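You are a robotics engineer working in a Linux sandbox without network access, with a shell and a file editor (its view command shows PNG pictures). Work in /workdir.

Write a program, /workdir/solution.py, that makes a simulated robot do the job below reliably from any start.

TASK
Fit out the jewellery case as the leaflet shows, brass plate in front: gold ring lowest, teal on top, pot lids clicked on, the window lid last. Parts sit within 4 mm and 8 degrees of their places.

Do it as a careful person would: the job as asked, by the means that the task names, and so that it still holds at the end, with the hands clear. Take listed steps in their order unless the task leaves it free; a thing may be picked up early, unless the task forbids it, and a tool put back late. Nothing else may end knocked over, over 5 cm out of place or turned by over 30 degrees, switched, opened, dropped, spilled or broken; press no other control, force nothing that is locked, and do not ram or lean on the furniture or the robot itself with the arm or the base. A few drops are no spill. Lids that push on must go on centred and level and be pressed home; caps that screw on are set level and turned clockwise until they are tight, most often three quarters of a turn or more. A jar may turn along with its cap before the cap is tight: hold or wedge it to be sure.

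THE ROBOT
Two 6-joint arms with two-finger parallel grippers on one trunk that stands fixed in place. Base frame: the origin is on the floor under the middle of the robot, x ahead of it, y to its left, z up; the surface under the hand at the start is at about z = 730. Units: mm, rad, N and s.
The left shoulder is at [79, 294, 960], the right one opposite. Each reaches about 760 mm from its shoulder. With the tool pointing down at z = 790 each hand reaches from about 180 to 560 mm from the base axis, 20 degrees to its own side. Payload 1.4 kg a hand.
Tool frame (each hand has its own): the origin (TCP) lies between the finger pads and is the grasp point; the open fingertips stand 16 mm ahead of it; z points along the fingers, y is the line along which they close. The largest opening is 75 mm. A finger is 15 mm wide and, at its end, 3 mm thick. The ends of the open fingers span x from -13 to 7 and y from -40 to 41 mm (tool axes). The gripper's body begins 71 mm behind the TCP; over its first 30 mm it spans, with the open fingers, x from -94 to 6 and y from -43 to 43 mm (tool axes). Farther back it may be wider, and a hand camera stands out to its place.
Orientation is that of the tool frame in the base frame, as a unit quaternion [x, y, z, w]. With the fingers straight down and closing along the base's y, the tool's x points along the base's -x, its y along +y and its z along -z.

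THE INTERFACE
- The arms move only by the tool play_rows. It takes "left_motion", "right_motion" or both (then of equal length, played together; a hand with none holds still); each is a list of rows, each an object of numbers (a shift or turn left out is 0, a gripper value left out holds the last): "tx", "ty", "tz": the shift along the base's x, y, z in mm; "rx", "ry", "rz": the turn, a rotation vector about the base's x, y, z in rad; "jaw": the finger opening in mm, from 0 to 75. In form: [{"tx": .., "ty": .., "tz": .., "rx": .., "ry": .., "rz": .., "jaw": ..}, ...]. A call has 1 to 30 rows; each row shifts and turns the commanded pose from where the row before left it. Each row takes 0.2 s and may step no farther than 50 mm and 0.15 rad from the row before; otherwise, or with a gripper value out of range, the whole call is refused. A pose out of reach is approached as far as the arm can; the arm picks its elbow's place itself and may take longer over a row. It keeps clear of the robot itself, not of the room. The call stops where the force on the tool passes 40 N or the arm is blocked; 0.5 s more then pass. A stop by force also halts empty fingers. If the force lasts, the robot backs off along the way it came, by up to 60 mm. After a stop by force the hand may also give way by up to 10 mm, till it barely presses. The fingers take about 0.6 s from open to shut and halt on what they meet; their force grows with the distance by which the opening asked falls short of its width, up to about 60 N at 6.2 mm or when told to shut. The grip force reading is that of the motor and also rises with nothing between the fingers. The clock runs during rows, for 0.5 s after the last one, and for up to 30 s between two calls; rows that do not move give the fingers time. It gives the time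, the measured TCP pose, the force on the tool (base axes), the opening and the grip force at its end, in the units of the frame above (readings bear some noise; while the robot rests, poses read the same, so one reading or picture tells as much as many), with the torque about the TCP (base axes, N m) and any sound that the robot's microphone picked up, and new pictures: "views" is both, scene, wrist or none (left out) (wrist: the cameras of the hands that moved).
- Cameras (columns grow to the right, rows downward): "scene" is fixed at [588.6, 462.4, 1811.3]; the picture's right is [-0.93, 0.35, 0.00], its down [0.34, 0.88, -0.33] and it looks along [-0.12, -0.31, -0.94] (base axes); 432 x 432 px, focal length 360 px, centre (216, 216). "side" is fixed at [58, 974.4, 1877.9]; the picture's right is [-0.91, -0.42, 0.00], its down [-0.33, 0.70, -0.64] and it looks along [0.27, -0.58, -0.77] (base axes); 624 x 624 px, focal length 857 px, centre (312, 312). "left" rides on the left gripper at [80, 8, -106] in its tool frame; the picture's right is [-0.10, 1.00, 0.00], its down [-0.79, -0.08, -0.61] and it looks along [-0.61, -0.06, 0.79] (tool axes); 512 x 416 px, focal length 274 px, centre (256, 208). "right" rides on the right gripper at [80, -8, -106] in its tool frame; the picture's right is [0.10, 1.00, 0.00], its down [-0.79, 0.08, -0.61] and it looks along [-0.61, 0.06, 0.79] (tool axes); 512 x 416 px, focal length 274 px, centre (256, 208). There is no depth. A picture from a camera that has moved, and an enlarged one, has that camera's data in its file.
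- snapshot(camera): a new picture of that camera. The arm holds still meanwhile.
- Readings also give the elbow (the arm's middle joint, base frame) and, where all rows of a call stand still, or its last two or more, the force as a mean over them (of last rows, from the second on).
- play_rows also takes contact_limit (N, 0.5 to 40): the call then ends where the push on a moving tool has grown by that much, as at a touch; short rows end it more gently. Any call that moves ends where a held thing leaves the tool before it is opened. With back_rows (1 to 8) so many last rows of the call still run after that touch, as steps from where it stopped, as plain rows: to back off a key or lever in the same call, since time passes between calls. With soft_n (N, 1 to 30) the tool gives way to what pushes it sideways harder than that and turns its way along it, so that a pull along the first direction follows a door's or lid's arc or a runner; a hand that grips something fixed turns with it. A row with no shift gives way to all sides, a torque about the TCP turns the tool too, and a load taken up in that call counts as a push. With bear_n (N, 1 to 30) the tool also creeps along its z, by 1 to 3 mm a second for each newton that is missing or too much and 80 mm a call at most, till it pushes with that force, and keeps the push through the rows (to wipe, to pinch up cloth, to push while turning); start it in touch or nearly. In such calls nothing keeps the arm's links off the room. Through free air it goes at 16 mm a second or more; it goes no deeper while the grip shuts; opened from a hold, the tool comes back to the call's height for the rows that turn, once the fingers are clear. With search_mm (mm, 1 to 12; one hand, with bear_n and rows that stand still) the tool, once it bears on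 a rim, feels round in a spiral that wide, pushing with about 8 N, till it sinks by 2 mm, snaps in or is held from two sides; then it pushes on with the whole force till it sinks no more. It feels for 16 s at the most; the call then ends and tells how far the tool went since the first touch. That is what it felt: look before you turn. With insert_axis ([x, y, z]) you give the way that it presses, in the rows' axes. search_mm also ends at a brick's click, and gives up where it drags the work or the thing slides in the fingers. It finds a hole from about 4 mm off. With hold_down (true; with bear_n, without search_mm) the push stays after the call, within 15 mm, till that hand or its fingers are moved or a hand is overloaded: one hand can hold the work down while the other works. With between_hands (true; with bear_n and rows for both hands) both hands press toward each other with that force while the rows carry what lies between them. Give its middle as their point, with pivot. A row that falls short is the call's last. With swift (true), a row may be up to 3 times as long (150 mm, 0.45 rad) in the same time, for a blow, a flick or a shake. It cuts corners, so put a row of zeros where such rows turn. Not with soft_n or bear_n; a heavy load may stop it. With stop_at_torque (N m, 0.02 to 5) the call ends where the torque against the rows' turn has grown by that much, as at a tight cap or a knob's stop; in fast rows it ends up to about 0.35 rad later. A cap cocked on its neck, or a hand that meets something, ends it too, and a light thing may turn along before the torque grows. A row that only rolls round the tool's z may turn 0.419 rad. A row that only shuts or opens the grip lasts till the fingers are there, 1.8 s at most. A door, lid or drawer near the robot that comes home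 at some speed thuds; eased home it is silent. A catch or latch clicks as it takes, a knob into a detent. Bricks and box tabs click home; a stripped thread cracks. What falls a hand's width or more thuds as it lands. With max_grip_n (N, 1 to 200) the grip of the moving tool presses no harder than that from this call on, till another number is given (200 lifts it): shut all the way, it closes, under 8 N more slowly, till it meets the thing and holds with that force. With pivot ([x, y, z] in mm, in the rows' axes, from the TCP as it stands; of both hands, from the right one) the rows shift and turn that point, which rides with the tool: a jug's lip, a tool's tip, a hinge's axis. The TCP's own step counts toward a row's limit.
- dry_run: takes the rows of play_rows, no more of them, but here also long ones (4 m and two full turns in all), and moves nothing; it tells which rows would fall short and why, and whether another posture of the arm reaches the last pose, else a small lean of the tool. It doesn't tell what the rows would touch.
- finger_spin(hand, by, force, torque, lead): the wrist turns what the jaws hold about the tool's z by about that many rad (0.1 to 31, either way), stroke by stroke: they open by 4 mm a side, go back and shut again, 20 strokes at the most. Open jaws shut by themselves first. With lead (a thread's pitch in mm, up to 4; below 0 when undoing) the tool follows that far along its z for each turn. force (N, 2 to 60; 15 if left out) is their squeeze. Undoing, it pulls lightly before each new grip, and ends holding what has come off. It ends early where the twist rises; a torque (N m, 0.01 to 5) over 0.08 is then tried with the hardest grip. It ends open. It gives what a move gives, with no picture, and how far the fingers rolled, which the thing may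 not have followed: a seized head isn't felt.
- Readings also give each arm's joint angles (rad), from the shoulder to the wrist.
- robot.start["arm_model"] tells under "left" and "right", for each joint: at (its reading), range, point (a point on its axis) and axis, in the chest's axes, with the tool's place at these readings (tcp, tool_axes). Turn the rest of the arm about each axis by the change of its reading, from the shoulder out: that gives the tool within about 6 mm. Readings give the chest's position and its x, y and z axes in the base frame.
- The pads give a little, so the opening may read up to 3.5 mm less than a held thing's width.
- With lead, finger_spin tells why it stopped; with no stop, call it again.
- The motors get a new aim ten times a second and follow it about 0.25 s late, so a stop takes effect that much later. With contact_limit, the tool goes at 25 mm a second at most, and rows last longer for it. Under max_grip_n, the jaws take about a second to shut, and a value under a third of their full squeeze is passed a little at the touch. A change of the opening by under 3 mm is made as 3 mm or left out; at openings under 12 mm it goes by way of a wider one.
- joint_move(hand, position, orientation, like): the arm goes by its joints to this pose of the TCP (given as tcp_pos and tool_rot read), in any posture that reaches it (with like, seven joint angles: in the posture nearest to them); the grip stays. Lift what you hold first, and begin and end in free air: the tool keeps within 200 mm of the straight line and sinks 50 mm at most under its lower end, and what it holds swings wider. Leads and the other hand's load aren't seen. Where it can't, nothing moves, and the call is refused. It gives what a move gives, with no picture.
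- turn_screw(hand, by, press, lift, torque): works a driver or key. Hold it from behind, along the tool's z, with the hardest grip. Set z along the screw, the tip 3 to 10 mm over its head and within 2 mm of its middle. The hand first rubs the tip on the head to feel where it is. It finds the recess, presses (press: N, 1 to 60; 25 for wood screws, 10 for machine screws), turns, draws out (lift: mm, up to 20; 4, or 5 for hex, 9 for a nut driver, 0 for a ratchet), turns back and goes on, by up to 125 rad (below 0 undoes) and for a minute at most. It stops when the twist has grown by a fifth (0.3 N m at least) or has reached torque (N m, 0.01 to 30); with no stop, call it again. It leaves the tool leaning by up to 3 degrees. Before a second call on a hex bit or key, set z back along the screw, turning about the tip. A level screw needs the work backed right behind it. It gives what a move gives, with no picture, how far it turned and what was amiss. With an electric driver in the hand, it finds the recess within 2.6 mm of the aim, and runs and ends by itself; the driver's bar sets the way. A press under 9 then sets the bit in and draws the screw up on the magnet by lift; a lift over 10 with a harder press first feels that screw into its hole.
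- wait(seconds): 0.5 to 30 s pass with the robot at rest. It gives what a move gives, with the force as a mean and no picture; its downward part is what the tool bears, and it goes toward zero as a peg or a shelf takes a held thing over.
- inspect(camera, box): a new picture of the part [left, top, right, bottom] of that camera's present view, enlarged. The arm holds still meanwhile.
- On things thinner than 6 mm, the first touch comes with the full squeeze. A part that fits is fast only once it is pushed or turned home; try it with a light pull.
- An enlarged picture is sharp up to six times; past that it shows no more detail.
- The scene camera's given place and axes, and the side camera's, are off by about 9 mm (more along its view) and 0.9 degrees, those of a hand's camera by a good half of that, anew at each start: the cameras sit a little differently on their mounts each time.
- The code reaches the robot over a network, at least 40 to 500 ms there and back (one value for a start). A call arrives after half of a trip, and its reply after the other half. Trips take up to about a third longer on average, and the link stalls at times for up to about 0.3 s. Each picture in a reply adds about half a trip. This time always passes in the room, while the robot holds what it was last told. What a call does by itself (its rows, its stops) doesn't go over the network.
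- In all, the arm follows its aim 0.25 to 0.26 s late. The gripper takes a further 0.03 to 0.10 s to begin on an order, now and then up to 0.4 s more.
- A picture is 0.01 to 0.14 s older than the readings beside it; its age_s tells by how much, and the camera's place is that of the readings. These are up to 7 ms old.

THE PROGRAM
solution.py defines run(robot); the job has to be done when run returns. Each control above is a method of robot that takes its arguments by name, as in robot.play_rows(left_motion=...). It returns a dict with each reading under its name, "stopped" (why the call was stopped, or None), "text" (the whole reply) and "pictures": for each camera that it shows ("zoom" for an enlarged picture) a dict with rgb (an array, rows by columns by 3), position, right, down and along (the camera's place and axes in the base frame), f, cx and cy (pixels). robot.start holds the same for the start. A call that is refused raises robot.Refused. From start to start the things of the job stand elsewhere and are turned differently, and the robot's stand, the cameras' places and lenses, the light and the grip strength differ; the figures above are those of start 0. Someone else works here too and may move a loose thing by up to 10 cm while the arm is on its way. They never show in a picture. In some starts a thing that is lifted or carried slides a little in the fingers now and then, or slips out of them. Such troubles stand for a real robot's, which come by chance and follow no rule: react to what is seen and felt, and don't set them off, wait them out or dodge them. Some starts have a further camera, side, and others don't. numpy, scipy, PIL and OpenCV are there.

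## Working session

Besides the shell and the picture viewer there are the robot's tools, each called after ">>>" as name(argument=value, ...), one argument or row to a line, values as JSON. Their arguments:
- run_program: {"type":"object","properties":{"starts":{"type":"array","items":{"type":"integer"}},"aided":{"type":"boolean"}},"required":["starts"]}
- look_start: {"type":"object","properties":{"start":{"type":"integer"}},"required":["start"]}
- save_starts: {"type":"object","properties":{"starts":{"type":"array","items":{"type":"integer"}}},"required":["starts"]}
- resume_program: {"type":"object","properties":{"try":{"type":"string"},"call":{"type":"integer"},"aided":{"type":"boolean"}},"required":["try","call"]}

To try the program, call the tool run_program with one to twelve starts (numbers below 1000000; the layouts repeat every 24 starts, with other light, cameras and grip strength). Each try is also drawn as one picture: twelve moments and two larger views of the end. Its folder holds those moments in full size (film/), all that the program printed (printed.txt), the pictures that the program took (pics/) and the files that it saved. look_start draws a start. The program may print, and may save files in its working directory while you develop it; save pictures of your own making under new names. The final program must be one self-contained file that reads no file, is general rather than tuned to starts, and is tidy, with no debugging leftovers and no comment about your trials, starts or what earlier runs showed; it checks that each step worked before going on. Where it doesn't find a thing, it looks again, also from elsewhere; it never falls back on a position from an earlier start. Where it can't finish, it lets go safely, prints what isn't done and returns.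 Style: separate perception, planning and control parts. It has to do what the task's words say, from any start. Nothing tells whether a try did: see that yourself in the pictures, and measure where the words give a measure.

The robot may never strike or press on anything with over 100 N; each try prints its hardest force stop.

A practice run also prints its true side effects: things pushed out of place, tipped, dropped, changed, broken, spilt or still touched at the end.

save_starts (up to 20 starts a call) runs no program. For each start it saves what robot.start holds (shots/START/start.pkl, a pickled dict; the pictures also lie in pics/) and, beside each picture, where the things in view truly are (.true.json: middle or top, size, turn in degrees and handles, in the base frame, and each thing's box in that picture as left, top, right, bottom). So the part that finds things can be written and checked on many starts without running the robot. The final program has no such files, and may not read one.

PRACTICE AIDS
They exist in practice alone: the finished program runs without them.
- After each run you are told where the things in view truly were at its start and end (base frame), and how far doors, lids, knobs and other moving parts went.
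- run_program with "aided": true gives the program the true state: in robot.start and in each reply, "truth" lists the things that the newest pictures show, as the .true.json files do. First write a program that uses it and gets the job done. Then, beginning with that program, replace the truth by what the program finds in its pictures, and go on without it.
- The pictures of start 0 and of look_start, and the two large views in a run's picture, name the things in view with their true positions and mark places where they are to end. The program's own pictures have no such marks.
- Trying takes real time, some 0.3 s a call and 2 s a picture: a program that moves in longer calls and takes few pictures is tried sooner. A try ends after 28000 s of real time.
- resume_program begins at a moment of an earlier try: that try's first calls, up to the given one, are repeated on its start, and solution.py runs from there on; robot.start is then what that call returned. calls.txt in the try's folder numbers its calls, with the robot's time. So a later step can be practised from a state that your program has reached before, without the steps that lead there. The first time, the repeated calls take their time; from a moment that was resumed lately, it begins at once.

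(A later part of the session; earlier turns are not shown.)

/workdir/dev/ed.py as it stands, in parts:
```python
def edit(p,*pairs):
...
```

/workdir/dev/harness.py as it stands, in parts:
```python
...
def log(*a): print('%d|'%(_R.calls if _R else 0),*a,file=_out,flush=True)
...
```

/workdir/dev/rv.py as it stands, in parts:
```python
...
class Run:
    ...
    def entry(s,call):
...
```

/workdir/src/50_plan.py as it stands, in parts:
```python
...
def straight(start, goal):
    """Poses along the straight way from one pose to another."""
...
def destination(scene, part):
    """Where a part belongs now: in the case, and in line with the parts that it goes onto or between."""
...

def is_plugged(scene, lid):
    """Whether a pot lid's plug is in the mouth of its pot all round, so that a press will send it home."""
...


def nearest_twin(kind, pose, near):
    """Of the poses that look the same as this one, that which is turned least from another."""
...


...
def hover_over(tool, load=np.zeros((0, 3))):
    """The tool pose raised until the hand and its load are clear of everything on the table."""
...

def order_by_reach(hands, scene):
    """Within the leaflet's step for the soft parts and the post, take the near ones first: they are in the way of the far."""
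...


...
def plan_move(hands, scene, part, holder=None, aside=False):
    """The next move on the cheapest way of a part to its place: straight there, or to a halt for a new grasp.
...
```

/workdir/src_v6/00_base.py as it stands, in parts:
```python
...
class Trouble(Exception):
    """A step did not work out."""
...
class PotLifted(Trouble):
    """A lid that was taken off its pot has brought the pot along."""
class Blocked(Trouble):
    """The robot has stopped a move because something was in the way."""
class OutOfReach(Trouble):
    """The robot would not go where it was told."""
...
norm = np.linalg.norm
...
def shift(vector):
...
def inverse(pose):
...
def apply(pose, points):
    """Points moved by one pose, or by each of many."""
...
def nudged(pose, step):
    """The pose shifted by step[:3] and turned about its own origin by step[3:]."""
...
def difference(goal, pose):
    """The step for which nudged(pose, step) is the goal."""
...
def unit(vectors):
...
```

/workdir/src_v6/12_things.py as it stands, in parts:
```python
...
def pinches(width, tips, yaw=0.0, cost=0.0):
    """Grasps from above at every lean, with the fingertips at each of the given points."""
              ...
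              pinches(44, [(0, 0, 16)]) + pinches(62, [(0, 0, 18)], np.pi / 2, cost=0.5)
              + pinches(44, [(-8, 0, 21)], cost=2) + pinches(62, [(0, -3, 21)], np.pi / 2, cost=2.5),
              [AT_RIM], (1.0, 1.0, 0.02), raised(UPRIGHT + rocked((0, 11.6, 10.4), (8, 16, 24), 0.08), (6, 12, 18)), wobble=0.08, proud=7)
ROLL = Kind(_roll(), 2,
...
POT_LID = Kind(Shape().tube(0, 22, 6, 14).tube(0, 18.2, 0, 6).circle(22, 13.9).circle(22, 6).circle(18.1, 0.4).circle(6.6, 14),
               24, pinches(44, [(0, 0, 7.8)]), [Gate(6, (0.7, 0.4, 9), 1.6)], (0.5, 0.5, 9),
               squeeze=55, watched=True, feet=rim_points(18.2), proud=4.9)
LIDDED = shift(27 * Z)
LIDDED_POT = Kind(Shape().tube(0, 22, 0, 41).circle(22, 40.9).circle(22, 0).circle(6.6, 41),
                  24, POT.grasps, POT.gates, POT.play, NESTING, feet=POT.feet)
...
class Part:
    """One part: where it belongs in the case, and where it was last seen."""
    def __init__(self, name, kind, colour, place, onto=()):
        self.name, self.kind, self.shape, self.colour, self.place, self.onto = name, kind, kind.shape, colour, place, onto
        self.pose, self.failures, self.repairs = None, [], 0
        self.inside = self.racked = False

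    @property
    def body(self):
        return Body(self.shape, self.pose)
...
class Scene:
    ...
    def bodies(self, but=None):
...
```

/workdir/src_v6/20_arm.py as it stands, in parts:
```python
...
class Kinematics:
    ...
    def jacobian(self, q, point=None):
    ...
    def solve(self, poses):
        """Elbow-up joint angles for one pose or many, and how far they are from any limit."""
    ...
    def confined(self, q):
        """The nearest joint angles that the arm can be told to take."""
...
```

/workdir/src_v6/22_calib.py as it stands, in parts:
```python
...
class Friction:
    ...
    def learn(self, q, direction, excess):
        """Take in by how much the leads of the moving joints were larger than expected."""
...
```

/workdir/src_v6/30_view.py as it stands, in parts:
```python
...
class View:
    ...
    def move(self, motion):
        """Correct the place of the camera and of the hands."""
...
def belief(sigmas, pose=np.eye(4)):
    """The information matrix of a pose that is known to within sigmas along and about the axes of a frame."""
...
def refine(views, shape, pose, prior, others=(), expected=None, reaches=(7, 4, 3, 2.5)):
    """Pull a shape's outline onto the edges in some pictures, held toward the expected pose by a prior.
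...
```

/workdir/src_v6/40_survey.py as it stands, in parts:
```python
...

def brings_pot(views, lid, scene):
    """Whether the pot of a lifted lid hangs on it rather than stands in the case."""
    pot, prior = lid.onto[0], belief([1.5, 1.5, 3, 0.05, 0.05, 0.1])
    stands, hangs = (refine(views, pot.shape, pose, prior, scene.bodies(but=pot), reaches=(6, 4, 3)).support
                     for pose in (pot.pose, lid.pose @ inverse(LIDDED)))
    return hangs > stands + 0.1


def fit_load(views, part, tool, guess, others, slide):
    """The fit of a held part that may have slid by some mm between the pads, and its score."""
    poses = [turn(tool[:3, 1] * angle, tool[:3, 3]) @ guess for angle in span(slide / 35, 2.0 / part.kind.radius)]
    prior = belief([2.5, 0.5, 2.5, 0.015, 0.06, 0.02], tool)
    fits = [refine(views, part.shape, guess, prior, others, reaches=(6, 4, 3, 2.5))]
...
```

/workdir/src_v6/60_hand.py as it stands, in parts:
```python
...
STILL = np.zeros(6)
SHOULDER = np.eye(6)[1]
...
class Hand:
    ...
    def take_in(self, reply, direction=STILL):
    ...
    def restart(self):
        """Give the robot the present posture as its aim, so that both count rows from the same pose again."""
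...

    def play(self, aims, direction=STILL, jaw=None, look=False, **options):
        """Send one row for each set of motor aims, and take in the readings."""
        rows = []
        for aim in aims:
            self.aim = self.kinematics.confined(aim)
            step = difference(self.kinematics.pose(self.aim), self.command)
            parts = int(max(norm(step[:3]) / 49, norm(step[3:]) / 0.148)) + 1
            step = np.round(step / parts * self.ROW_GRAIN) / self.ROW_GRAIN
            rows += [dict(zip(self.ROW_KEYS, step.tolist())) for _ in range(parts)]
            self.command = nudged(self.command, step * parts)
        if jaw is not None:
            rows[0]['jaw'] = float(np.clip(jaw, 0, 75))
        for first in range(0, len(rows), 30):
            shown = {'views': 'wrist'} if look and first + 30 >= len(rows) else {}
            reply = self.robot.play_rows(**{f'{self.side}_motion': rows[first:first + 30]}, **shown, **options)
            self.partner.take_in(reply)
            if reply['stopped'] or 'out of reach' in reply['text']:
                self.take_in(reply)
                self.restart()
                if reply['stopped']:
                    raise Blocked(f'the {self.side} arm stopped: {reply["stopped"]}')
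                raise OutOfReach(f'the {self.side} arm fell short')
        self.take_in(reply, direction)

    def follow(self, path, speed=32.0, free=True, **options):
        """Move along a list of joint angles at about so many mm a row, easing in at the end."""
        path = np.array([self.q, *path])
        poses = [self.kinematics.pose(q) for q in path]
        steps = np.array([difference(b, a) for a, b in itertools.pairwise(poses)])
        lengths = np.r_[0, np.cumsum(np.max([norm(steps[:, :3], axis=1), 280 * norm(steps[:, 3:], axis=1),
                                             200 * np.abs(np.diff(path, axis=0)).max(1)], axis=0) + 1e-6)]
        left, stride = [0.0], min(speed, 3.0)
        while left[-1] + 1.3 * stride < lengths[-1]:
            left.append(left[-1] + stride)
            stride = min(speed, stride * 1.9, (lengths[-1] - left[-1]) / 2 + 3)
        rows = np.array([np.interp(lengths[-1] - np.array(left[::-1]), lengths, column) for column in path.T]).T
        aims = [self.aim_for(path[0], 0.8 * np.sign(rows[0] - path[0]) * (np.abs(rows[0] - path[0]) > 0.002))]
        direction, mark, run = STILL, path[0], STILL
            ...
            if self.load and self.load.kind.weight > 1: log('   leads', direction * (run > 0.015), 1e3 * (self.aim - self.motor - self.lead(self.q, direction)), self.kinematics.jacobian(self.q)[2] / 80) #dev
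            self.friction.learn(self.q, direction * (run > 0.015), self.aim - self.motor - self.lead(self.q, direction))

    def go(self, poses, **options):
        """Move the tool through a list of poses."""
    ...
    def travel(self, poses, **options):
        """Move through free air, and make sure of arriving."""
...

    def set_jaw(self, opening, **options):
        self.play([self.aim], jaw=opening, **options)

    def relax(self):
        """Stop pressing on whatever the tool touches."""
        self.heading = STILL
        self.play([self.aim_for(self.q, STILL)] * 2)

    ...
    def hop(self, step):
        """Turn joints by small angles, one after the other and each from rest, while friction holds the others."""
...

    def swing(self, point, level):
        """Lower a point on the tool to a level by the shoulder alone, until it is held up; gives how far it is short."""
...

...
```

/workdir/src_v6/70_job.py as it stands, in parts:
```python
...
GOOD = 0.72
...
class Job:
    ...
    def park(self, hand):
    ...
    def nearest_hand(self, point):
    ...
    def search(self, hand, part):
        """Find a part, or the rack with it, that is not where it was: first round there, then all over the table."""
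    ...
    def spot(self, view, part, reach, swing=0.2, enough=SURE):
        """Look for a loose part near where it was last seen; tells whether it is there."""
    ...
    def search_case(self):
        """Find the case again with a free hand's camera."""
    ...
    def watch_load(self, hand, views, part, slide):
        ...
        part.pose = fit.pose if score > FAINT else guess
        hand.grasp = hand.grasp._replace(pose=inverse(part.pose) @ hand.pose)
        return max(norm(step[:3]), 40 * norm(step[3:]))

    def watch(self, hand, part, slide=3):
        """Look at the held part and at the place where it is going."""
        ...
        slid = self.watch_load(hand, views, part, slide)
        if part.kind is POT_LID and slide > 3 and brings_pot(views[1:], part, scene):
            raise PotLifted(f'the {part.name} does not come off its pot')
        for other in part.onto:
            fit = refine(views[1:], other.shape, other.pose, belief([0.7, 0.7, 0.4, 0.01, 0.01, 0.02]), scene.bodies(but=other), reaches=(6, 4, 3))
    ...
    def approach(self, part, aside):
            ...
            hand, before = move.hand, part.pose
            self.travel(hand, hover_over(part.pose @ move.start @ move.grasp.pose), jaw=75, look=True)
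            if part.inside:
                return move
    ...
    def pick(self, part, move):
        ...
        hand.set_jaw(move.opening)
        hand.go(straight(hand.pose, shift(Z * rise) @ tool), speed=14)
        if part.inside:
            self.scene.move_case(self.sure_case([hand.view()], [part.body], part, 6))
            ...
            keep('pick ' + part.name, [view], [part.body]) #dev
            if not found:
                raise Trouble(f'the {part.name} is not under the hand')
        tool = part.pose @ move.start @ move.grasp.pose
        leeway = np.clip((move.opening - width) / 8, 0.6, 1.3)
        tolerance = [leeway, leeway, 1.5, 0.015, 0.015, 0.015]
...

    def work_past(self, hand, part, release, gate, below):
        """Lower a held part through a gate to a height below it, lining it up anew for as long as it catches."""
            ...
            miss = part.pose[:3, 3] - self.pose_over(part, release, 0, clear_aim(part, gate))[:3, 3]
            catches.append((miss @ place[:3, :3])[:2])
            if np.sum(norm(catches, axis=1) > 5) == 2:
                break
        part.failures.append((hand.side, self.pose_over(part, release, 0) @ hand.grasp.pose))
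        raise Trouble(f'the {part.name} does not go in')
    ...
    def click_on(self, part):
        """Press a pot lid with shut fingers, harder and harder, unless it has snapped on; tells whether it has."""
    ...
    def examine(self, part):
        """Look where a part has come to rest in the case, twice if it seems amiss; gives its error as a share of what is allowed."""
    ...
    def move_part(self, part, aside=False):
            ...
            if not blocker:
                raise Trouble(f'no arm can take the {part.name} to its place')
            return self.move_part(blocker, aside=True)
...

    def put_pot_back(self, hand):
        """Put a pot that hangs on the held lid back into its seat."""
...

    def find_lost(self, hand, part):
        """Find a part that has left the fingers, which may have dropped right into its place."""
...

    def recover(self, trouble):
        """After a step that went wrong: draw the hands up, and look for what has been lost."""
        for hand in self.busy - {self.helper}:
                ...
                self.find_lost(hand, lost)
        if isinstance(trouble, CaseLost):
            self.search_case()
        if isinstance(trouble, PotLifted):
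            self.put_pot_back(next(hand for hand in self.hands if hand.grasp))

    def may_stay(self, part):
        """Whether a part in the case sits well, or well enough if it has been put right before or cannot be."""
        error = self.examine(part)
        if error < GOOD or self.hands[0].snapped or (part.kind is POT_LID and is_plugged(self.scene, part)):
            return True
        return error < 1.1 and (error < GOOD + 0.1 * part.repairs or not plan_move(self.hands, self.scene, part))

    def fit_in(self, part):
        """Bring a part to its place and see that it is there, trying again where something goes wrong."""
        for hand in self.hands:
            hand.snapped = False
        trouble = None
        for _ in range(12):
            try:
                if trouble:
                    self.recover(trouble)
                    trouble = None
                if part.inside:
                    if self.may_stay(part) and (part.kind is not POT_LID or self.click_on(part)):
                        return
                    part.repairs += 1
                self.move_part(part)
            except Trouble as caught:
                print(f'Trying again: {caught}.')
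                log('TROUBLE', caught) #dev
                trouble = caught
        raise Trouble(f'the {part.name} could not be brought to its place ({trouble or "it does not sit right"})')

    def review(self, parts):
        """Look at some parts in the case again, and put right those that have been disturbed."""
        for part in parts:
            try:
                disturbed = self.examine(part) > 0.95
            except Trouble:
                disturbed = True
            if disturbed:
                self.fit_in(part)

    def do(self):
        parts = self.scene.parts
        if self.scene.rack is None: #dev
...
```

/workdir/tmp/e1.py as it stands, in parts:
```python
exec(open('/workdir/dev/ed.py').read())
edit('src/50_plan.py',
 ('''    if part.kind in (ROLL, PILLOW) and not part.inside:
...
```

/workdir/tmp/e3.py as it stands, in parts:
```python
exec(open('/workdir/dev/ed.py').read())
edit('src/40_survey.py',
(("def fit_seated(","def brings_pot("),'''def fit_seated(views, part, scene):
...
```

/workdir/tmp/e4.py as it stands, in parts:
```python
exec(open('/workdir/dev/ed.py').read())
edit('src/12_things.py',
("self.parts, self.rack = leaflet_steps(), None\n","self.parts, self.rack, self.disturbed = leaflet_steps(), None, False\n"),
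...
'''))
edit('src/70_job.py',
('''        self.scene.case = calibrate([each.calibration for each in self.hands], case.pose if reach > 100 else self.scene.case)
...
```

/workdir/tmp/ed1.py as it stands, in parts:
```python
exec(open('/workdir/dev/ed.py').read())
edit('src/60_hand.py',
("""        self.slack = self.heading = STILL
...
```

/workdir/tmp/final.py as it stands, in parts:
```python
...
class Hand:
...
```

```bash
cd /workdir && cat > tmp/e2.py <<'EOF'
exec(open('/workdir/dev/ed.py').read())
edit('src/12_things.py',
 ('''              + pinches(44, [(-8, 0, 21)], cost=2) + pinches(62, [(0, -3, 21)], np.pi / 2, cost=2.5),
''','''              + pinches(44, [(-8, 0, 21)], cost=2) + pinches(62, [(0, -3, 21)], np.pi / 2, cost=2.5) + pinches(44, [(0, 0, 26)], cost=8),
'''),
 ('''        self.pose, self.failures, self.repairs = None, [], 0
        self.inside = self.racked = False
''','''        self.pose, self.failures, self.repairs = None, [], 0
        self.inside = self.racked = self.stuck = False
        # Where a pot lid's pot was, in the lid's frame, when the two last touched.
        self.bond = None
'''))

edit('src/60_hand.py',
 (('''    def play(self, aims, direction=STILL''','''    def follow(self, path'''),
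'''    def play(self, aims, direction=STILL, jaw=None, look=False, **options):
        """Send one row for each set of motor aims, and take in the readings.

        The robot may take a stretched arm that merely trails its aim for a blocked one; it then goes on with the other aims.
        """
        rows, counts = [], []
        for count, aim in enumerate(aims, 1):
            self.aim = self.kinematics.confined(aim)
            step = difference(self.kinematics.pose(self.aim), self.command)
            parts = int(max(norm(step[:3]) / 49, norm(step[3:]) / 0.148)) + 1
            step = np.round(step / parts * self.ROW_GRAIN) / self.ROW_GRAIN
            rows += [dict(zip(self.ROW_KEYS, step.tolist())) for _ in range(parts)]
            counts += [count] * parts
            self.command = nudged(self.command, step * parts)
        if jaw is not None:
            rows[0]['jaw'] = float(np.clip(jaw, 0, 75))
        for first in range(0, len(rows), 30):
            shown = {'views': 'wrist'} if look and first + 30 >= len(rows) else {}
            reply = self.robot.play_rows(**{f'{self.side}_motion': rows[first:first + 30]}, **shown, **options)
            self.partner.take_in(reply)
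            if not reply['stopped'] and 'out of reach' not in reply['text']:
                continue
            self.take_in(reply)
            self.restart()
            if not reply['stopped']:
                raise OutOfReach(f'the {self.side} arm fell short')
            stall = re.search(r'row (\\d+).*the arm was blocked;', reply['stopped'])
            count = counts[min(first + int(stall[1]), len(counts)) - 1] if stall else 0
            log('   stall', count, 'of', len(aims), 1e3 * (aims[count - 1] - self.motor), self.force, reply['stopped'][:70]) #dev
            if not stall or np.abs(aims[count - 1] - self.motor).max() > 0.085:
                raise Blocked(f'the {self.side} arm stopped: {reply["stopped"]}')
            if aims[count:]:
                self.play(aims[count:], direction, jaw, look, **options)
            return
        self.take_in(reply, direction)

'''),
 ('''            self.friction.learn(self.q, direction * (run > 0.015),''','''            self.friction.learn(self.q, self.heading * (run > 0.015),'''),
 ('''    def set_jaw(self, opening, **options):
        self.play([self.aim], jaw=opening, **options)
''','''    def set_jaw(self, opening, **options):
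        """Open or shut the fingers; a stall of the arm, which may halt them, has them told again."""
        aim = self.aim
        self.play([aim], jaw=opening, **options)
        if not np.allclose(aim, self.aim):
            self.play([self.aim], jaw=opening, **options)
'''),
 ('''    def swing(self, point, level):''','''    def lift(self, point, height):
        """Raise a point on the tool a little by the shoulder alone."""
        self.hop(SHOULDER * height / self.kinematics.jacobian(self.q, apply(self.pose, point))[2, 1])

    def swing(self, point, level):'''))

edit('src/40_survey.py',
 (('''def brings_pot(views''','''def fit_load('''),
'''def brings_pot(views, lid, scene):
    """Whether the pot that a lid has touched now hangs on it rather than stands in the case."""
    pot, hanging = lid.onto[0], lid.pose @ lid.bond
    lift = norm((hanging - pot.pose)[:3, 3])
    prior = belief([0.7, 0.7, 0.6, 0.02, 0.02, 0.1] if lift < 12 else [1.5, 1.5, 2, 0.05, 0.05, 0.1])
    fits = [refine(views, pot.shape, pose, prior, scene.bodies(but=pot), reaches=(6, 4, 3)) for pose in (pot.pose, hanging)]
    stands, hangs = (fit.support * fit.count / (fit.count + 15) for fit in fits)
    log('  brings pot', round(lift), [(round(100 * fit.support), fit.count) for fit in fits]) #dev
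    return lift > 3 and hangs > max(stands + 0.1, 0.35)


'''))

edit('src/50_plan.py',
 (('''def is_plugged(scene''','''def nearest_twin('''),
'''def lies_square(scene, lid):
    """Whether a pot lid lies on its pot so nearly centred and level that a press may send it home."""
    feet = apply(inverse(destination(scene, lid)) @ lid.pose, lid.kind.feet)
    return norm(feet.mean(0)[:2]) < 2.5 and feet[:, 2].max() < lid.kind.gates[0].height + 1


'''),
 ('''def order_by_reach(''','''def look_over(hand, tool, part):
    """The hover pose over a tool pose, drawn back where the tool leans so much that its camera would look past the part."""
    back, pose = -unit(tool[:3, 2] * [1, 1, 0]), hover_over(tool)
    for _ in range(5):
        _, down, along = apply(inverse(pose @ hand.calibration.mount), apply(part.pose, part.shape.hull)).T
        farther = hover_over(shift(15 * back) @ pose)
        if part.kind.radius > 50 or (down > -0.72 * along).all() or hand.kinematics.solve(farther)[1] < 0.05 or farther[2, 3] > pose[2, 3] + 1:
            break
        pose = farther
    return pose


def order_by_reach('''))

edit('src/70_job.py',
 ('''        hand.grasp = hand.grasp._replace(pose=inverse(part.pose) @ hand.pose)
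        return max''','''        hand.grasp = hand.grasp._replace(pose=inverse(part.pose) @ hand.pose)
        if part.bond is not None and brings_pot(views[1:] or views, part, self.scene):
            raise PotLifted(f'the {part.name} does not come off its pot')
        return max'''),
 ('''        if part.kind is POT_LID and slide > 3 and brings_pot(views[1:], part, scene):
            raise PotLifted(f'the {part.name} does not come off its pot')
''',''),
 ('''            self.travel(hand, hover_over(part.pose @ move.start @ move.grasp.pose), jaw=75, look=True)
''','''            self.travel(hand, look_over(hand, part.pose @ move.start @ move.grasp.pose, part), jaw=75, look=True)
'''),
 ('''        hand.go(straight(hand.pose, shift(Z * rise) @ tool), speed=14)
        if part.inside:''','''        over = hover_over(tool)
        across = straight(hand.pose, over) if norm((over - hand.pose)[:2, 3]) > 12 else [hand.pose]
        hand.go(across + straight(across[-1], shift(Z * rise) @ tool), speed=14)
        if part.inside:'''),
 ('''            if not found:
                raise Trouble(f'the {part.name} is not under the hand')
''','''            if not found:
                self.spot(view, part, 18)
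                raise Trouble(f'the {part.name} is not under the hand')
'''),
 ('''    def work_past(self''','''    def holds_in_pot(self, hand, lid):
        """Whether a held lid that rests on its pot brings that along as it is raised a little; if so, both are set back."""
        lid.bond, level = inverse(lid.pose) @ lid.onto[0].pose, apply(hand.pose, hand.foot)[2]
        hand.lift(hand.foot, 5)
        try:
            self.watch(hand, lid)
        except PotLifted:
            hand.swing(hand.foot, level - 0.5)
            lid.stuck = True
        log('  holds in pot', lid.stuck, apply(hand.pose, hand.foot)[2] - level) #dev
        return lid.stuck

    def work_past(self'''),
 ('''            catches.append((miss @ place[:3, :3])[:2])
''','''            catches.append((miss @ place[:3, :3])[:2])
            if kind is POT_LID and self.holds_in_pot(hand, part):
                return
'''),
 (('''    def put_pot_back(self, hand):''','''    def find_lost('''),
'''    def reseat_pot(self, lid, holder=None):
        """Bring a pot with its lid on into its seat, from the hand that holds the lid or from where it has come down."""
        parts, pot = self.scene.parts, lid.onto[0]
        both = Part(pot.name, LIDDED_POT, pot.colour, pot.place)
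        both.pose, both.inside = lid.pose @ (lid.bond if holder else inverse(LIDDED)), not holder
        if holder:
            holder.load, holder.grasp = both, holder.grasp._replace(pose=inverse(lid.bond) @ holder.grasp.pose)
        self.scene.parts = [part for part in parts if part not in (lid, pot)] + [both]
        try:
            self.fit_in(both)
        finally:
            self.scene.parts = parts
            pot.pose, lid.pose, lid.inside = both.pose, both.pose @ LIDDED, True

'''),
 ('''            self.put_pot_back(next(hand for hand in self.hands if hand.grasp))
''','''            holder = next(hand for hand in self.hands if hand.grasp)
            self.reseat_pot(holder.load, holder)
'''),
 (('''    def may_stay(self''','''    def review(self'''),
'''    def may_stay(self, part):
        """Whether a part in the case sits well, or well enough if it has been put right before or cannot be."""
        error = self.examine(part)
        return error < GOOD or (error < 1.1 and (error < GOOD + 0.1 * part.repairs or not plan_move(self.hands, self.scene, part)))

    def close_pot(self, lid):
        """Press home a lid that has been laid on its pot, and reseat a pot that has been lifted; tells whether the lid is on."""
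        pot, stuck = lid.onto[0], lid.stuck
        self.examine(lid)
        if stuck:
            pot.pose = shift((lid.pose - pot.pose)[:3, 3] * [1, 1, 0]) @ pot.pose
        lid.bond, lid.stuck = inverse(lid.pose) @ pot.pose, False
        if not (self.hands[0].snapped or stuck or lies_square(self.scene, lid)) or not self.click_on(lid):
            return False
        if stuck:
            self.reseat_pot(lid)
        return True

    def fit_in(self, part):
        """Bring a part to its place and see that it is there, trying again where something goes wrong."""
        for hand in self.hands:
            hand.snapped = False
        trouble = None
        for _ in range(12):
            try:
                if trouble:
                    self.recover(trouble, part)
                    trouble = None
                if part.inside:
                    if self.close_pot(part) if part.kind is POT_LID else self.may_stay(part):
                        return
                    part.repairs += 1
                self.move_part(part)
            except Trouble as caught:
                print(f'Trying again: {caught}.')
                log('TROUBLE', caught) #dev
                trouble = caught
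        raise Trouble(f'the {part.name} could not be brought to its place ({trouble or "it does not sit right"})')

'''),
 ('''    def recover(self, trouble):
        """After a step that went wrong: draw''','''    def recover(self, trouble, part):
        """After a step with a part that went wrong: draw'''),
 ('''        if isinstance(trouble, CaseLost):
            self.search_case()
''','''        if isinstance(trouble, CaseLost):
            self.search_case()
        if isinstance(trouble, NoWay) and not part.inside and not any(hand.grasp for hand in self.hands):
            self.search(self.nearest_hand(part.pose[:3, 3]), part)
'''),
 ('''                raise Trouble(f'no arm can take''','''                raise NoWay(f'no arm can take'''))
EOF
python3 tmp/e2.py; sed -n 1,45p src/00_base.py; grep -n "def solve" -A34 src/20_arm.py; cat dev/mk.py
```

```text
"""Fit out the jewellery case as its leaflet shows.

Lengths are in mm and angles in rad; poses are 4 x 4 matrices in the base frame.
The parts of the program, in order: geometry, models of the things and of the arms,
perception, planning, control, and the job itself.
"""
import contextlib
import copy
import itertools
import re
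from collections import namedtuple
from functools import cached_property, reduce

import cv2
import numpy as np
from scipy.ndimage import gaussian_filter1d
from scipy.optimize import least_squares
from scipy.spatial.transform import Rotation


class Trouble(Exception):
    """A step did not work out."""


class CaseLost(Trouble):
    """The case was not seen where it was thought to be."""


class PotLifted(Trouble):
    """A lid that was taken off its pot has brought the pot along."""


class Blocked(Trouble):
    """The robot has stopped a move because something was in the way."""


class OutOfReach(Trouble):
    """The robot would not go where it was told."""


# ============================================================================ geometry

X, Y, Z = np.eye(3)
DEG = np.pi / 180
norm = np.linalg.norm
73:    def solve(self, poses):
74-        """Elbow-up joint angles for one pose or many, and how far they are from any limit."""
75-        rotation = poses[..., :3, :3]
76-        wrist = poses[..., :3, 3] - rotation @ self.links[4] - self.base
77-        heading = np.arctan2(wrist[..., 1], wrist[..., 0])
78-        local = _spin(2, -heading) @ rotation
79-        pitch = np.arctan2(local[..., 0, 2], local[..., 2, 2]) % (2 * np.pi)
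80-        out = np.hypot(wrist[..., 0], wrist[..., 1]) - self.links[0, 0] - self.links[3, 2] * np.sin(pitch)
81-        up = wrist[..., 2] - self.links[3, 2] * np.cos(pitch)
82-        upper, fore = norm(self.links[1]), norm(self.links[2])
83-        cosine = (out ** 2 + up ** 2 - upper ** 2 - fore ** 2) / (2 * upper * fore)
84-        bend = np.arccos(np.clip(cosine, -1, 1))
85-        shoulder = np.arctan2(out, up) - np.arctan2(fore * np.sin(bend), upper + fore * np.cos(bend))
86-        elbow = bend + self.straight
87-        q = np.stack([heading, shoulder, elbow, pitch - shoulder - elbow,
88-                      -np.arcsin(np.clip(local[..., 1, 2], -1, 1)),
89-                      np.arctan2(local[..., 1, 0], local[..., 1, 1])], -1)
90-        room = np.minimum(q - self.limits[0], self.limits[1] - q).min(-1)
91-        return q, np.minimum(room, np.where(cosine < 1, bend - 0.2, 0.8 - cosine))
92-
93-    def confined(self, q):
94-        """The nearest joint angles that the arm can be told to take."""
95-        low = self.limits[0].copy()
96-        low[2] = self.straight + 0.1
97-        return np.clip(q, low + 0.005, self.limits[1] - 0.005)
98-
99-    def nearest(self, pose):
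100-        """Joint angles for a pose; where it is out of reach, the tool leans as little as will bring it there."""
101-        across = unit(np.cross(Z, pose[:3, 3] - self.base))
102-        q, room = self.solve(pose)
103-        if room < 0.03:
104-            leans = np.array(sorted(span(0.6, 0.01), key=abs))
105-            q, room = self.solve(np.array([turn(across * lean, pose[:3, 3]) @ pose for lean in leans]))
106-            q = q[np.argmax(np.minimum(room, 0.03) - 0.1 * np.abs(leans))]
107-        return self.confined(q)
"""mk.py [stop=K] [from=RUN:K] [extra.py]  -> solution.py with the dev harness"""
import sys,glob,base64,zlib,pickle,py_compile
s=''.join(open(f).read() for f in sorted(glob.glob('/workdir/src/*.py')));stop=99;state='';extra=''
for a in sys.argv[1:]:
    if a.startswith('stop='): stop=int(a[5:])
    elif a.startswith('from='):
        run,k=a[5:].split(':');run=glob.glob(f'/workdir/runs/{run}*')[0];raw=open(f'{run}/ck{k}.pkl','rb').read();state=base64.b64encode(zlib.compress(raw)).decode();print('resume',run,'call',pickle.loads(raw)['calls'])
    else: extra+=open(a).read()
open('/workdir/solution.py','w').write(s+open('/workdir/dev/harness.py').read()+f'\nSTOP={stop}\nSTATE={state!r}\n'+extra)
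py_compile.compile('/workdir/solution.py',doraise=True)
```

```bash
cd /workdir && cat > tmp/e3.py <<'EOF'
exec(open('/workdir/dev/ed.py').read())
edit('src/00_base.py',('''class Blocked(Trouble):''','''class NoWay(Trouble):
    """No grasp was found with which an arm can move a part."""


class Blocked(Trouble):'''))
edit('src/40_survey.py',('''    lift = norm((hanging - pot.pose)[:3, 3])
''','''    lift = (hanging - pot.pose)[2, 3]
    if lift < 3:
        return False
'''),('return lift > 3 and hangs','return hangs'))
edit('src/50_plan.py',('feet.mean(0)[:2]) < 2.5','feet.mean(0)[:2]) < 3'))
EOF
python3 tmp/e3.py; grep -n "def unit" -A3 src/00_base.py; for d in runs/03[89]*; do grep -B1 "GATE .*pot lid" $d/out.txt | grep onto | awk '{printf "%s/%s ", $3,$4}'; done; echo; grep -E "onto|GATE|load" runs/038_start140/out.txt | awk '/GATE white pot lid 6 try 0/{f=1} f' | head -24 | cut -c1-150; cat dev/ks.py | head -30; grep -n "def keep" -A14 dev/harness.py
```

```text
89:def unit(vectors):
90-    return vectors / (norm(vectors, axis=-1, keepdims=True) + 1e-12)
91-
92-
86/78 68/133 81/155 74/103 81/78 81/75 72/134 70/134 72/128 71/169 78/192 67/173 75/76 60/89 85/139 75/13 84/25 83/25 75/13 67/22 71/13 87/14 0/0 77/128 83/76 82/170 71/93 53/101 40/93 25/130 22/132 34/127 34/137 62/23 71/23 81/19 0/0 65/24 0/0 50/9 87/83 78/168 77/173 78/185 79/183 78/183 77/187 77/179 85/134 70/146 78/124 79/68 88/142 85/56 78/36 71/160 86/37 69/140 69/21 84/69 74/132 71/128 78/126 75/126 71/117 71/119 78/76 80/153 80/125 82/128 83/135 51/117 55/119 70/101 78/176 81/39 62/133 81/134 0/0 74/103 74/116 84/124 79/137 73/110 85/83 75/186 67/189 69/199 67/202 78/206 74/214 74/128 73/85 71/34 24/99 21/87 72/183 83/109 
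1010|   GATE white pot lid 6 try 0 to -1.0: 4.7 5.7 [ -0.0  -0.4   4.7  17.3 -57.9  -0.0]
1015|   load 47 381 [ -0.2   0.5   1.0  17.6 -35.6 -17.5] gap 42.4
1015|   onto 28 156 [ 0.8  0.5 -0.0 -2.3  9.3  0.4]
1021|   load 48 278 [  0.4  -0.6  -0.5 -11.6  10.3  11.7] gap 42.4
1021|   onto 53 101 [ -0.1   0.5   0.5 -10.7   5.3   0.5]
1021|   GATE white pot lid 6 try 1 to -1.0: 6.4 8.0 [  1.1  -1.4   6.4   9.7 -90.7   0.1]
1028|   load 44 389 [  0.3   0.2  -0.1   0.3 -12.2  -0.3] gap 42.4
1028|   onto 29 152 [ 0.8  0.2 -0.0  3.2 10.1 -0.2]
1032|   load 45 391 [ -0.6   0.4   0.5  12.0   5.4 -12.0] gap 42.4
1032|   onto 16 172 [ 0.5  0.5  0.1 -3.3  3.8  0.3]
1036|   load 42 401 [-0.1  0.0  0.1  1.1 -3.1 -1.1] gap 42.4
1036|   onto 27 162 [ 1.1 -0.5 -0.3  4.8  4.4 -0.5]
1045|   load 51 291 [ 0.3 -0.0 -0.3 -4.0  5.0  4.0] gap 42.4
1045|   onto 40 93 [-0.6  0.6  0.1 -2.9 -6.0  0.2]
1045|   GATE white pot lid 6 try 2 to -1.0: 5.1 5.7 [  0.6  -1.4   5.1   1.7 -32.7  -0.1]
1056|   load 49 384 [-0.1  0.1  0.1 -0.1  1.4  0.1] gap 42.4
1056|   onto 21 184 [ 0.0 -0.2  0.0  4.2  8.2 -0.2]
1067|   load 51 365 [ 0.2  0.0 -0.2 -0.4  1.5  0.4] gap 42.4
1067|   onto 32 150 [ 0.3 -0.1  0.0  0.4 -2.5 -0.1]
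1078|   load 44 405 [-0.4 -0.0  0.6  1.1 -5.9 -1.1] gap 42.4
1078|   onto 27 177 [ 1.3 -0.3 -0.4  6.4  2.4 -0.7]
1089|   load 46 405 [ 0.4  0.1 -0.5 -3.3  5.6  3.3] gap 42.4
1089|   onto 26 182 [ 1.0 -0.1 -0.2  3.6 -2.3 -0.6]
1097|   load 44 410 [ 0.1  0.0 -0.1 -1.3  0.4  1.3] gap 42.4
"""ks.py RUN call...  -> tmp/m.png montage of kept overlays"""
import sys,glob,cv2,numpy as np,os
run=glob.glob('/workdir/runs/'+sys.argv[1]+'*')[0];tiles=[]
for c in sys.argv[2:]:
    sel=None
    if ':' in c: c,sel=c.split(':')
    im=cv2.imread(f'{run}/k/{int(c):04d}.jpg');t=[im[y:y+416,x:x+512] for y in range(0,im.shape[0],416) for x in range(0,im.shape[1],512)]
    tiles+=t if sel is None else [t[int(sel)]]
cols=min(3,len(tiles)) if len(tiles)!=4 else 2
while len(tiles)%cols: tiles.append(tiles[0]*0)
cv2.imwrite('/workdir/tmp/m.png',np.vstack([np.hstack(tiles[i:i+cols]) for i in range(0,len(tiles),cols)]))
23:def keep(tag,views,bodies):
24-    ims=[]
25-    for v in views:
26-        im=np.ascontiguousarray(v.rgb[:,:,::-1])
27-        for b in bodies:
28-            if not v.sees(apply(b.pose,b.shape.ridges[::7,:3])).any(): continue
29-            for p in v.outline(b.shape,b.pose,[o for o in bodies if o is not b],spacing=6).pixels: cv2.circle(im,tuple(int(round(c*16)) for c in p),10,(0,255,255),-1,cv2.LINE_AA,4)
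30-        cv2.putText(im,'%d %s'%(v.call,tag),(3,410),0,.5,(255,255,255),1);ims.append(im)
31-    while len(ims)>2 and len(ims)%3: ims.append(ims[0]*0)
32-    cv2.imwrite('k/%04d.jpg'%_R.calls,np.vstack([np.hstack(ims[i:i+3]) for i in range(0,len(ims),3)]),[1,88])
33-    _kept.append((tag,_R.calls,[(v.call,v.camera,v.focal,v.centre,[(h.pose,h.shape.gap) for h in v.hands]) for v in views],scene_state(_J.scene),[h.grasp and tuple(h.grasp) for h in _J.hands]))
34-def describe(m,p,sc):
35-    t=p.pose@m.start@m.grasp.pose;g=(m.release if m.halt else destination(sc,p)@m.release)
36-    rel='halt(%d,%d)t%d'%(*g[:2,3],tilt_of(g)/DEG) if m.halt else 'h%d t%d'%(lowest(p.shape,m.release)+.5,tilt_of(m.release)/DEG+.5)
37-    mis=min(norm(difference(m.start@tw,np.eye(4))[3:]) for tw in p.kind.twins)/DEG
```

```bash
cd /workdir && cat dev/rv.py; grep -n "def scene_state" -A4 dev/harness.py
```

```text
"""helpers to replay kept views"""
exec(open('/workdir/dev/lib.py').read())
_src=open('/workdir/dev/harness.py').read()
exec(_src[_src.index('def scene_from'):_src.index('def light')])
class Run:
    def __init__(s,name):
        s.d=glob.glob(f'/workdir/runs/{name}*')[0];s.K=pickle.load(open(s.d+'/kept.pkl','rb'))
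        s.P=[(f[:-5]+'.png',json.load(open(f))) for f in sorted(glob.glob(s.d+'/pics/*.json'),key=lambda f:(int(f.split('/')[-1].split('_')[0]),f)) if '/000_' not in f]
    def entry(s,call):
        tag,c,vs,st,gr=min(s.K,key=lambda k:abs(k[1]-call));views=[]
        frac=c/s.K[-1][1]
        for vc,cam,f,ce,hands in vs:
            cands=[(abs(i/len(s.P)-frac)*60+norm(np.array(j['position'])-cam[:3,3])/10+1e3*(abs(j['f']-f)+abs(j['cx']-.5-ce[0])+abs(j['cy']-.5-ce[1])>.3),i) for i,(p,j) in enumerate(s.P)]
            i=min(cands)[1];p,j=s.P[i];j=dict(j,rgb=cv2.imread(p)[:,:,::-1]);views.append(View(j,cam,[Body(Gripper(g),q) for q,g in hands]));views[-1].file=p
        return tag,views,scene_from(st),gr
39:def scene_state(sc): return dict(case=sc.case,table=sc.table,rack=sc.rack and sc.rack.pose,parts=[(p.name,p.place,p.pose,p.inside,[sc.parts.index(o) for o in p.onto],p.racked) for p in sc.parts])
40-def scene_from(st):
41-    sc=Scene(st['case']);sc.table=st['table'];sc.rack=None if st['rack'] is None else Body(RACK,st['rack']);pool=sc.parts;sc.parts=[]
42-    for name,place,pose,inside,onto,*racked in st['parts']:
43-        p=next(q for q in pool if q.name==name);pool.remove(p);p.pose=pose;p.inside=inside;p.racked=racked[0] if racked else 'divider' in name
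```

```bash
cd /workdir && cat > tmp/bp.py <<'EOF'
exec(open('/workdir/dev/rv.py').read())
import re
for name,lidname in [a.split(':') for a in sys.argv[1:]]:
    R=Run(name);lidname+=' pot lid'
    gates=[int(l.split('|')[0]) for l in open(R.d+'/out.txt') if 'GATE '+lidname in l]
    calls=[k[1] for k in R.K if k[0]=='watch '+lidname]
    print('==',name,lidname)
    for g in gates[:4]:
        nxt=[c for c in calls if c>g]
        if not nxt: continue
        _,v0,s0,_=R.entry(g);l0=[p for p in s0.parts if p.name==lidname][0];bond=inverse(l0.pose)@l0.onto[0].pose
        _,v,s,_=R.entry(nxt[0]);l=[p for p in s.parts if p.name==lidname][0];l.bond=bond
        l.onto[0].pose=s.case@inverse(s0.case)@l0.onto[0].pose
        print(g,nxt[0],end=' ');print('     ->',brings_pot(v[1:],l,s))
EOF
timeout 250 python3 tmp/bp.py 038_start140:white 039_start158:white 038_start139:green 038_start142:green 038_start142:red 039_start150:red 039_start151:green 039_start156:red 038_start135:white 2>&1 | paste -s | sed 's/\t     ->/ ->/g' | tr '\t' '\n'
```

```text
== 038_start140 white pot lid
1010 1015   brings pot 9 [(28, 151), (46, 172)] -> True
1021 1028   brings pot 7 [(27, 152), (58, 185)] -> True
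1045 1056   brings pot 8 [(21, 179), (47, 180)] -> True
1106 1111   brings pot 8 [(16, 200), (21, 209)] -> False
== 039_start158 white pot lid
961 966   brings pot 10 [(26, 104), (71, 154)] -> True
993 1000   brings pot 7 [(26, 121), (21, 123)] -> False
== 038_start139 green pot lid
876 882   brings pot 8 [(63, 52), (27, 81)] -> False
888 899      -> False
934 939   brings pot 6 [(66, 50), (34, 68)] -> False
948 958   brings pot 8 [(80, 58), (54, 89)] -> False
== 038_start142 green pot lid
1009 1020   brings pot 4 [(44, 45), (41, 53)] -> False
1047 1056   brings pot 3 [(44, 44), (34, 49)] -> False
1077 1083   brings pot 8 [(34, 84), (20, 140)] -> False
1114 1122   brings pot 7 [(37, 72), (18, 90)] -> False
== 038_start142 red pot lid
1293 1297      -> False
1307 1311   brings pot 5 [(56, 220), (47, 209)] -> False
1317 1322   brings pot 4 [(66, 208), (39, 209)] -> False
1328 1333   brings pot 6 [(55, 233), (30, 220)] -> False
== 039_start150 red pot lid
1050 1057   brings pot 11 [(51, 210), (33, 206)] -> False
1069 1073   brings pot 11 [(58, 220), (29, 201)] -> False
1089 1093   brings pot 8 [(57, 183), (35, 191)] -> False
1104 1112   brings pot 7 [(57, 171), (36, 187)] -> False
== 039_start151 green pot lid
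1088 1092   brings pot 8 [(64, 206), (38, 198)] -> False
1098 1105   brings pot 6 [(66, 170), (47, 187)] -> False
1119 1124   brings pot 7 [(51, 171), (59, 206)] -> False
1133 1139   brings pot 9 [(49, 195), (54, 184)] -> False
== 039_start156 red pot lid
960 971   brings pot 11 [(70, 279), (43, 212)] -> False
984 991   brings pot 12 [(70, 295), (42, 198)] -> False
1000 1006   brings pot 12 [(70, 291), (45, 203)] -> False
1015 1021   brings pot 12 [(72, 297), (39, 199)] -> False
== 038_start135 white pot lid
1015 1021   brings pot 9 [(64, 250), (43, 190)] -> False
1043 1047   brings pot 11 [(54, 262), (45, 222)] -> False
```

```bash
cd /workdir && cat > tmp/e4.py <<'EOF'
exec(open('/workdir/dev/ed.py').read())
edit('src/40_survey.py',('return hangs > max(stands + 0.1, 0.35)','return stands < 0.45 and hangs > max(stands + 0.1, 0.35)'),
 ('''def brings_pot(views''','''def bond_with_pot(lid):
    """Where a lid's pot would hang, in the lid's frame, if the plug held in its mouth."""
    bond = inverse(lid.pose) @ lid.onto[0].pose
    aside = apply(bond, 32 * Z) * [1, 1, 0]
    return shift(aside * (1 / max(norm(aside), 1) - 1)) @ bond


def brings_pot(views'''))
edit('src/70_job.py',('lid.bond, level = inverse(lid.pose) @ lid.onto[0].pose,','lid.bond, level = bond_with_pot(lid),'),
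 ('''        if stuck:
            pot.pose = shift(''','''        if stuck and not lies_square(self.scene, lid):
            pot.pose = shift('''),
 ('lid.bond, lid.stuck = inverse(lid.pose) @ pot.pose, False','lid.bond, lid.stuck = bond_with_pot(lid), False'))
EOF
python3 tmp/e4.py; cat > tmp/x3.py <<'EOF'
def experiment(job):
    L,R=job.hands;job.park(L);kin=R.kinematics;tol=[.7,.7,1,.02,.02,.012]
    for q in ([1.0,1.0,0.87,0.44,0.43,1.01],[1.22,0.85,1.04,0.65,-0.1,-0.33]):
        q=np.array(q);T=kin.pose(q);log('goal',T[:3,3])
        job.travel(R,T,jaw=20,look=True);R.view()
        for k in range(2):
            R.trim(T,np.zeros(3),tol,3)
            log('sink',R.sink(shift(-12*Z)@T,np.zeros(3),tol,4.5))
            R.go(straight(R.pose,shift([2,1,4])@T),speed=8,free=False);log('up',R.miss(shift([2,1,4])@T,np.zeros(3))[:3])
            R.trim(shift([1,1,8])@T,np.zeros(3),tol,3)
            R.set_jaw(0 if k else 40,max_grip_n=30);log('gap',R.gap)
            z=R.pose[2,3];R.lift(np.zeros(3),5);log('lift',R.pose[2,3]-z)
            log('swing',R.swing(np.zeros(3),z-.5))
            R.rise()
        R.go(straight(R.pose,shift([40,0,40])@R.pose));log('friction',R.friction.terms[:,0]*1e3)
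EOF
python3 dev/final.py && python3 dev/lint.py; python3 dev/mk.py tmp/x3.py
```

```text
2606 lines; longest 160
undefined set()
attrs {'_replace', 'parting', 'dip', 'halt'}
unused []
```

>>> run_program(
  starts=[189],
)

```text
start 189: the program ran to its end; ended at 132 s after 69 calls; force stops 0; side effects: none; picture: runs/044_start189/film.png
truly, at the start (base frame, mm): walnut jewellery case middle [443.0, 108.0, 764.0], turned -90.0 degrees; long divider middle [335.0, 389.0, 758.0], turned -90.0 degrees; short divider middle [295.0, 389.0, 758.0], turned -90.0 degrees; short divider middle [255.0, 390.0, 758.0], turned -90.0 degrees; pink ring roll middle [408.0, -300.0, 754.0], turned -94.0 degrees; pink ring roll middle [595.0, -152.0, 751.0], turned 76.0 degrees; pink ring roll middle [497.0, -77.0, 754.0], turned 133.0 degrees; blue watch pillow middle [497.0, -326.0, 754.0], turned 85.0 degrees; black ring post middle [226.0, 139.0, 758.0], turned 96.0 degrees; gold band ring middle [283.0, 69.0, 740.0], turned -90.0 degrees; silver band ring middle [283.0, 9.0, 740.0], turned -90.0 degrees; teal band ring middle [284.0, 129.0, 740.0], turned -90.0 degrees; white earring pot middle [390.0, -159.0, 752.0], turned -170.0 degrees; red earring pot middle [397.0, -251.0, 752.0], turned -90.0 degrees; green earring pot middle [415.0, -77.0, 752.0], turned 104.0 degrees; window lid middle [470.0, 388.0, 755.0], turned -90.0 degrees
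truly, at the end (base frame, mm): walnut jewellery case middle [443.0, 108.0, 764.0], turned -90.0 degrees; long divider middle [335.0, 389.0, 758.0], turned -90.0 degrees; short divider middle [295.0, 389.0, 758.0], turned -90.0 degrees; short divider middle [255.0, 390.0, 758.0], turned -90.0 degrees; pink ring roll middle [408.0, -300.0, 754.0], turned -94.0 degrees; pink ring roll middle [595.0, -152.0, 751.0], turned 76.0 degrees; pink ring roll middle [497.0, -77.0, 754.0], turned 133.0 degrees; blue watch pillow middle [497.0, -326.0, 754.0], turned 85.0 degrees; black ring post middle [226.0, 139.0, 758.0], turned 96.0 degrees; gold band ring middle [283.0, 69.0, 740.0], turned -90.0 degrees; silver band ring middle [283.0, 9.0, 740.0], turned -90.0 degrees; teal band ring middle [284.0, 129.0, 740.0], turned -90.0 degrees; white earring pot middle [390.0, -159.0, 752.0], turned -170.0 degrees; red earring pot middle [397.0, -251.0, 752.0], turned -90.0 degrees; green earring pot middle [415.0, -77.0, 752.0], turned 104.0 degrees; window lid middle [470.0, 388.0, 755.0], turned -90.0 degrees
```

```bash
cd /workdir && cut -c1-220 runs/044_start189/out.txt 2>/dev/null || cut -c1-220 runs/044_start189/printed.txt
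```

```text
1| goal [ 444.4  232.9  908.3]
3|    trim 1 [-0.3 -0.5 -0.1 -7.8  2.4  3.4]
4|    sink 15.0 [ -1.9  -3.1  -7.4 -17.2  14.4   2.5] 0.8
5|    sink 6.5 [-0.6 -1.2  5.5  1.4  4.0  3.1] -0.6
6|    sink 0.9 [ 0.2 -0.2  1.1 15.1 -1.9  0.6] -0.4
6| sink 0.8928676056478935
7|    TEXT stopped in row 5 (right hand): the arm was blocked; the commanded pose is now the measured one ['stopped in row 5 (right hand): the arm was blocked; the commanded pose is now the measured one']
7|    restart right [ 447.6  240.4  938.0]
8|    stall 5 of 5 [-12.4 -37.2 -10.6  10.5 -21.7   6.6] [-4.9 -7.1 -2.3] stopped in row 5 (right hand): the arm was blocked; the commanded pose
8| up [ 0.9 -2.4 -5.9]
11|    trim 2 [  1.9  -0.6  -0.3  -4.4 -17.7 -10.0]
12| gap 40.3
13| lift 1.0441042951654254
14|    TEXT stopped in row 5 (right hand): the arm was blocked; the commanded pose is now the measured one ['stopped in row 5 (right hand): the arm was blocked; the commanded pose is now the measured one']
14|    restart right [ 444.4  237.3  918.9]
15|    stall 5 of 5 [ -1.4 -20.9 -15.6   5.1   2.6  -1.2] [-5.0 -8.3 -2.2] stopped in row 5 (right hand): the arm was blocked; the commanded pose
15| swing -18.180441826429956
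20|    trim 2 [ -1.6  -2.4  -9.5  15.1 -29.7   1.0]
21|    sink 18.7 [ -0.0   0.5  -1.7  29.9 -38.8   3.7] 1.8
22|    sink 13.0 [ -0.1   1.0   1.2  36.7 -42.8   6.0] 2.2
23|    sink 4.1 [  0.4   1.7   4.5  44.0 -47.5   6.1] 2.1
24|    sink 0.5 [  0.4  -0.1  -0.5  34.7 -46.5   1.7] -0.8
24| sink 0.5253160125980685
25| up [-0.7  2.8  2.4]
26|    TEXT stopped in row 3 (right hand): the arm was blocked; the commanded pose is now the measured one ['stopped in row 3 (right hand): the arm was blocked; the commanded pose is now the measured one']
26|    restart right [ 447.4  237.4  928.8]
27|    stall 3 of 3 [  2.7 -42.9  -3.8  -9.2 -19.0  13.3] [-2.6 -3.6 -1.1] stopped in row 3 (right hand): the arm was blocked; the commanded pose
28|    trim 2 [ -0.5  -0.7  -0.6 -14.5  -3.3  -3.0]
29| gap 0.0
30| lift -1.1492371889241895
30| swing -0.6492371889241895
33|    TEXT stopped in row 10 (right hand): the arm was blocked; the commanded pose is now the measured one ['stopped in row 10 (right hand): the arm was blocked; the commanded pose is now the measured one']
33|    restart right [  485.7   238.4  1015.5]
34|    stall 9 of 9 [-10.9  11.1 -54.4  13.7 -21.1 -20.1] [-6.4 -8.6 -3.4] stopped in row 10 (right hand): the arm was blocked; the commanded pos
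34| friction [  6.7  28.7  20.9  19.6  20.0  16.3]
34| goal [ 254.2  237.9  892.1]
37|    TEXT stopped in row 3 (right hand): the arm was blocked; the commanded pose is now the measured one ['stopped in row 3 (right hand): the arm was blocked; the commanded pose is now the measured one']
37|    restart right [ 254.4  244.5  911.4]
38|    stall 3 of 3 [  9.1 -36.7  11.9 -18.1 -19.0  10.8] [-2.5 -6.5 -2.1] stopped in row 3 (right hand): the arm was blocked; the commanded pose
39|    trim 2 [ 0.2  0.5 -1.1 -0.6  7.7 -0.8]
40|    sink 0.4 [  0.1   2.0   8.2  21.0   3.0   1.1] -1.3
40| sink 0.3841749821198164
41|    TEXT stopped in row 5 (right hand): the arm was blocked; the commanded pose is now the measured one ['stopped in row 5 (right hand): the arm was blocked; the commanded pose is now the measured one']
41|    restart right [ 258.2  250.6  920.2]
42|    stall 5 of 5 [-13.3 -43.4 -12.7  16.6 -22.5   2.1] [-2.4 -6.3 -1.4] stopped in row 5 (right hand): the arm was blocked; the commanded pose
42| up [-0.1 -5.5 -5.3]
45|    trim 2 [-0.2 -0.1  0.4  5.8  6.9  0.6]
46| gap 39.9
47| lift 10.324494555003753
48| swing -13.471248233958704
53|    trim 2 [  0.1   0.3   0.5  46.8 -12.3  -1.9]
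54|    sink 7.4 [ -0.1  -0.2  -0.3  51.8 -14.1  -1.9] -0.8
55|    sink 7.9 [-1.3 -3.7 -5.1 38.2 -9.2 -1.9] -0.6
56|    sink 7.1 [ -1.1  -3.6  -2.2  39.9 -11.0  -2.6] -0.1
57|    sink 4.1 [  0.2  -0.3   0.1  56.8 -17.9  -1.5] -0.4
58|    sink 0.2 [  0.4   0.7  -0.2  65.5 -19.2  -4.3] -0.4
58| sink 0.16433303923884068
59| up [ 1.9 -0.8 -1.1]
62|    trim 2 [ 0.3  0.1  0.2 -9.9  1.5 -1.5]
63| gap 0.0
64| lift 13.712771264514913
65| swing -10.656793902881418
67|    TEXT stopped in row 4 (right hand): the arm was blocked; the commanded pose is now the measured one ['stopped in row 4 (right hand): the arm was blocked; the commanded pose is now the measured one']
67|    restart right [ 258.3  248.6  921.9]
68|    stall 4 of 4 [  0.3 -44.8 -18.0  19.7   4.1  -0.3] [-2.9 -6.7 -2.1] stopped in row 4 (right hand): the arm was blocked; the commanded pose
69| friction [  8.2  31.3  22.2  17.1  20.6  16.8]
69| END sim 131 real 132 cpu 1
```

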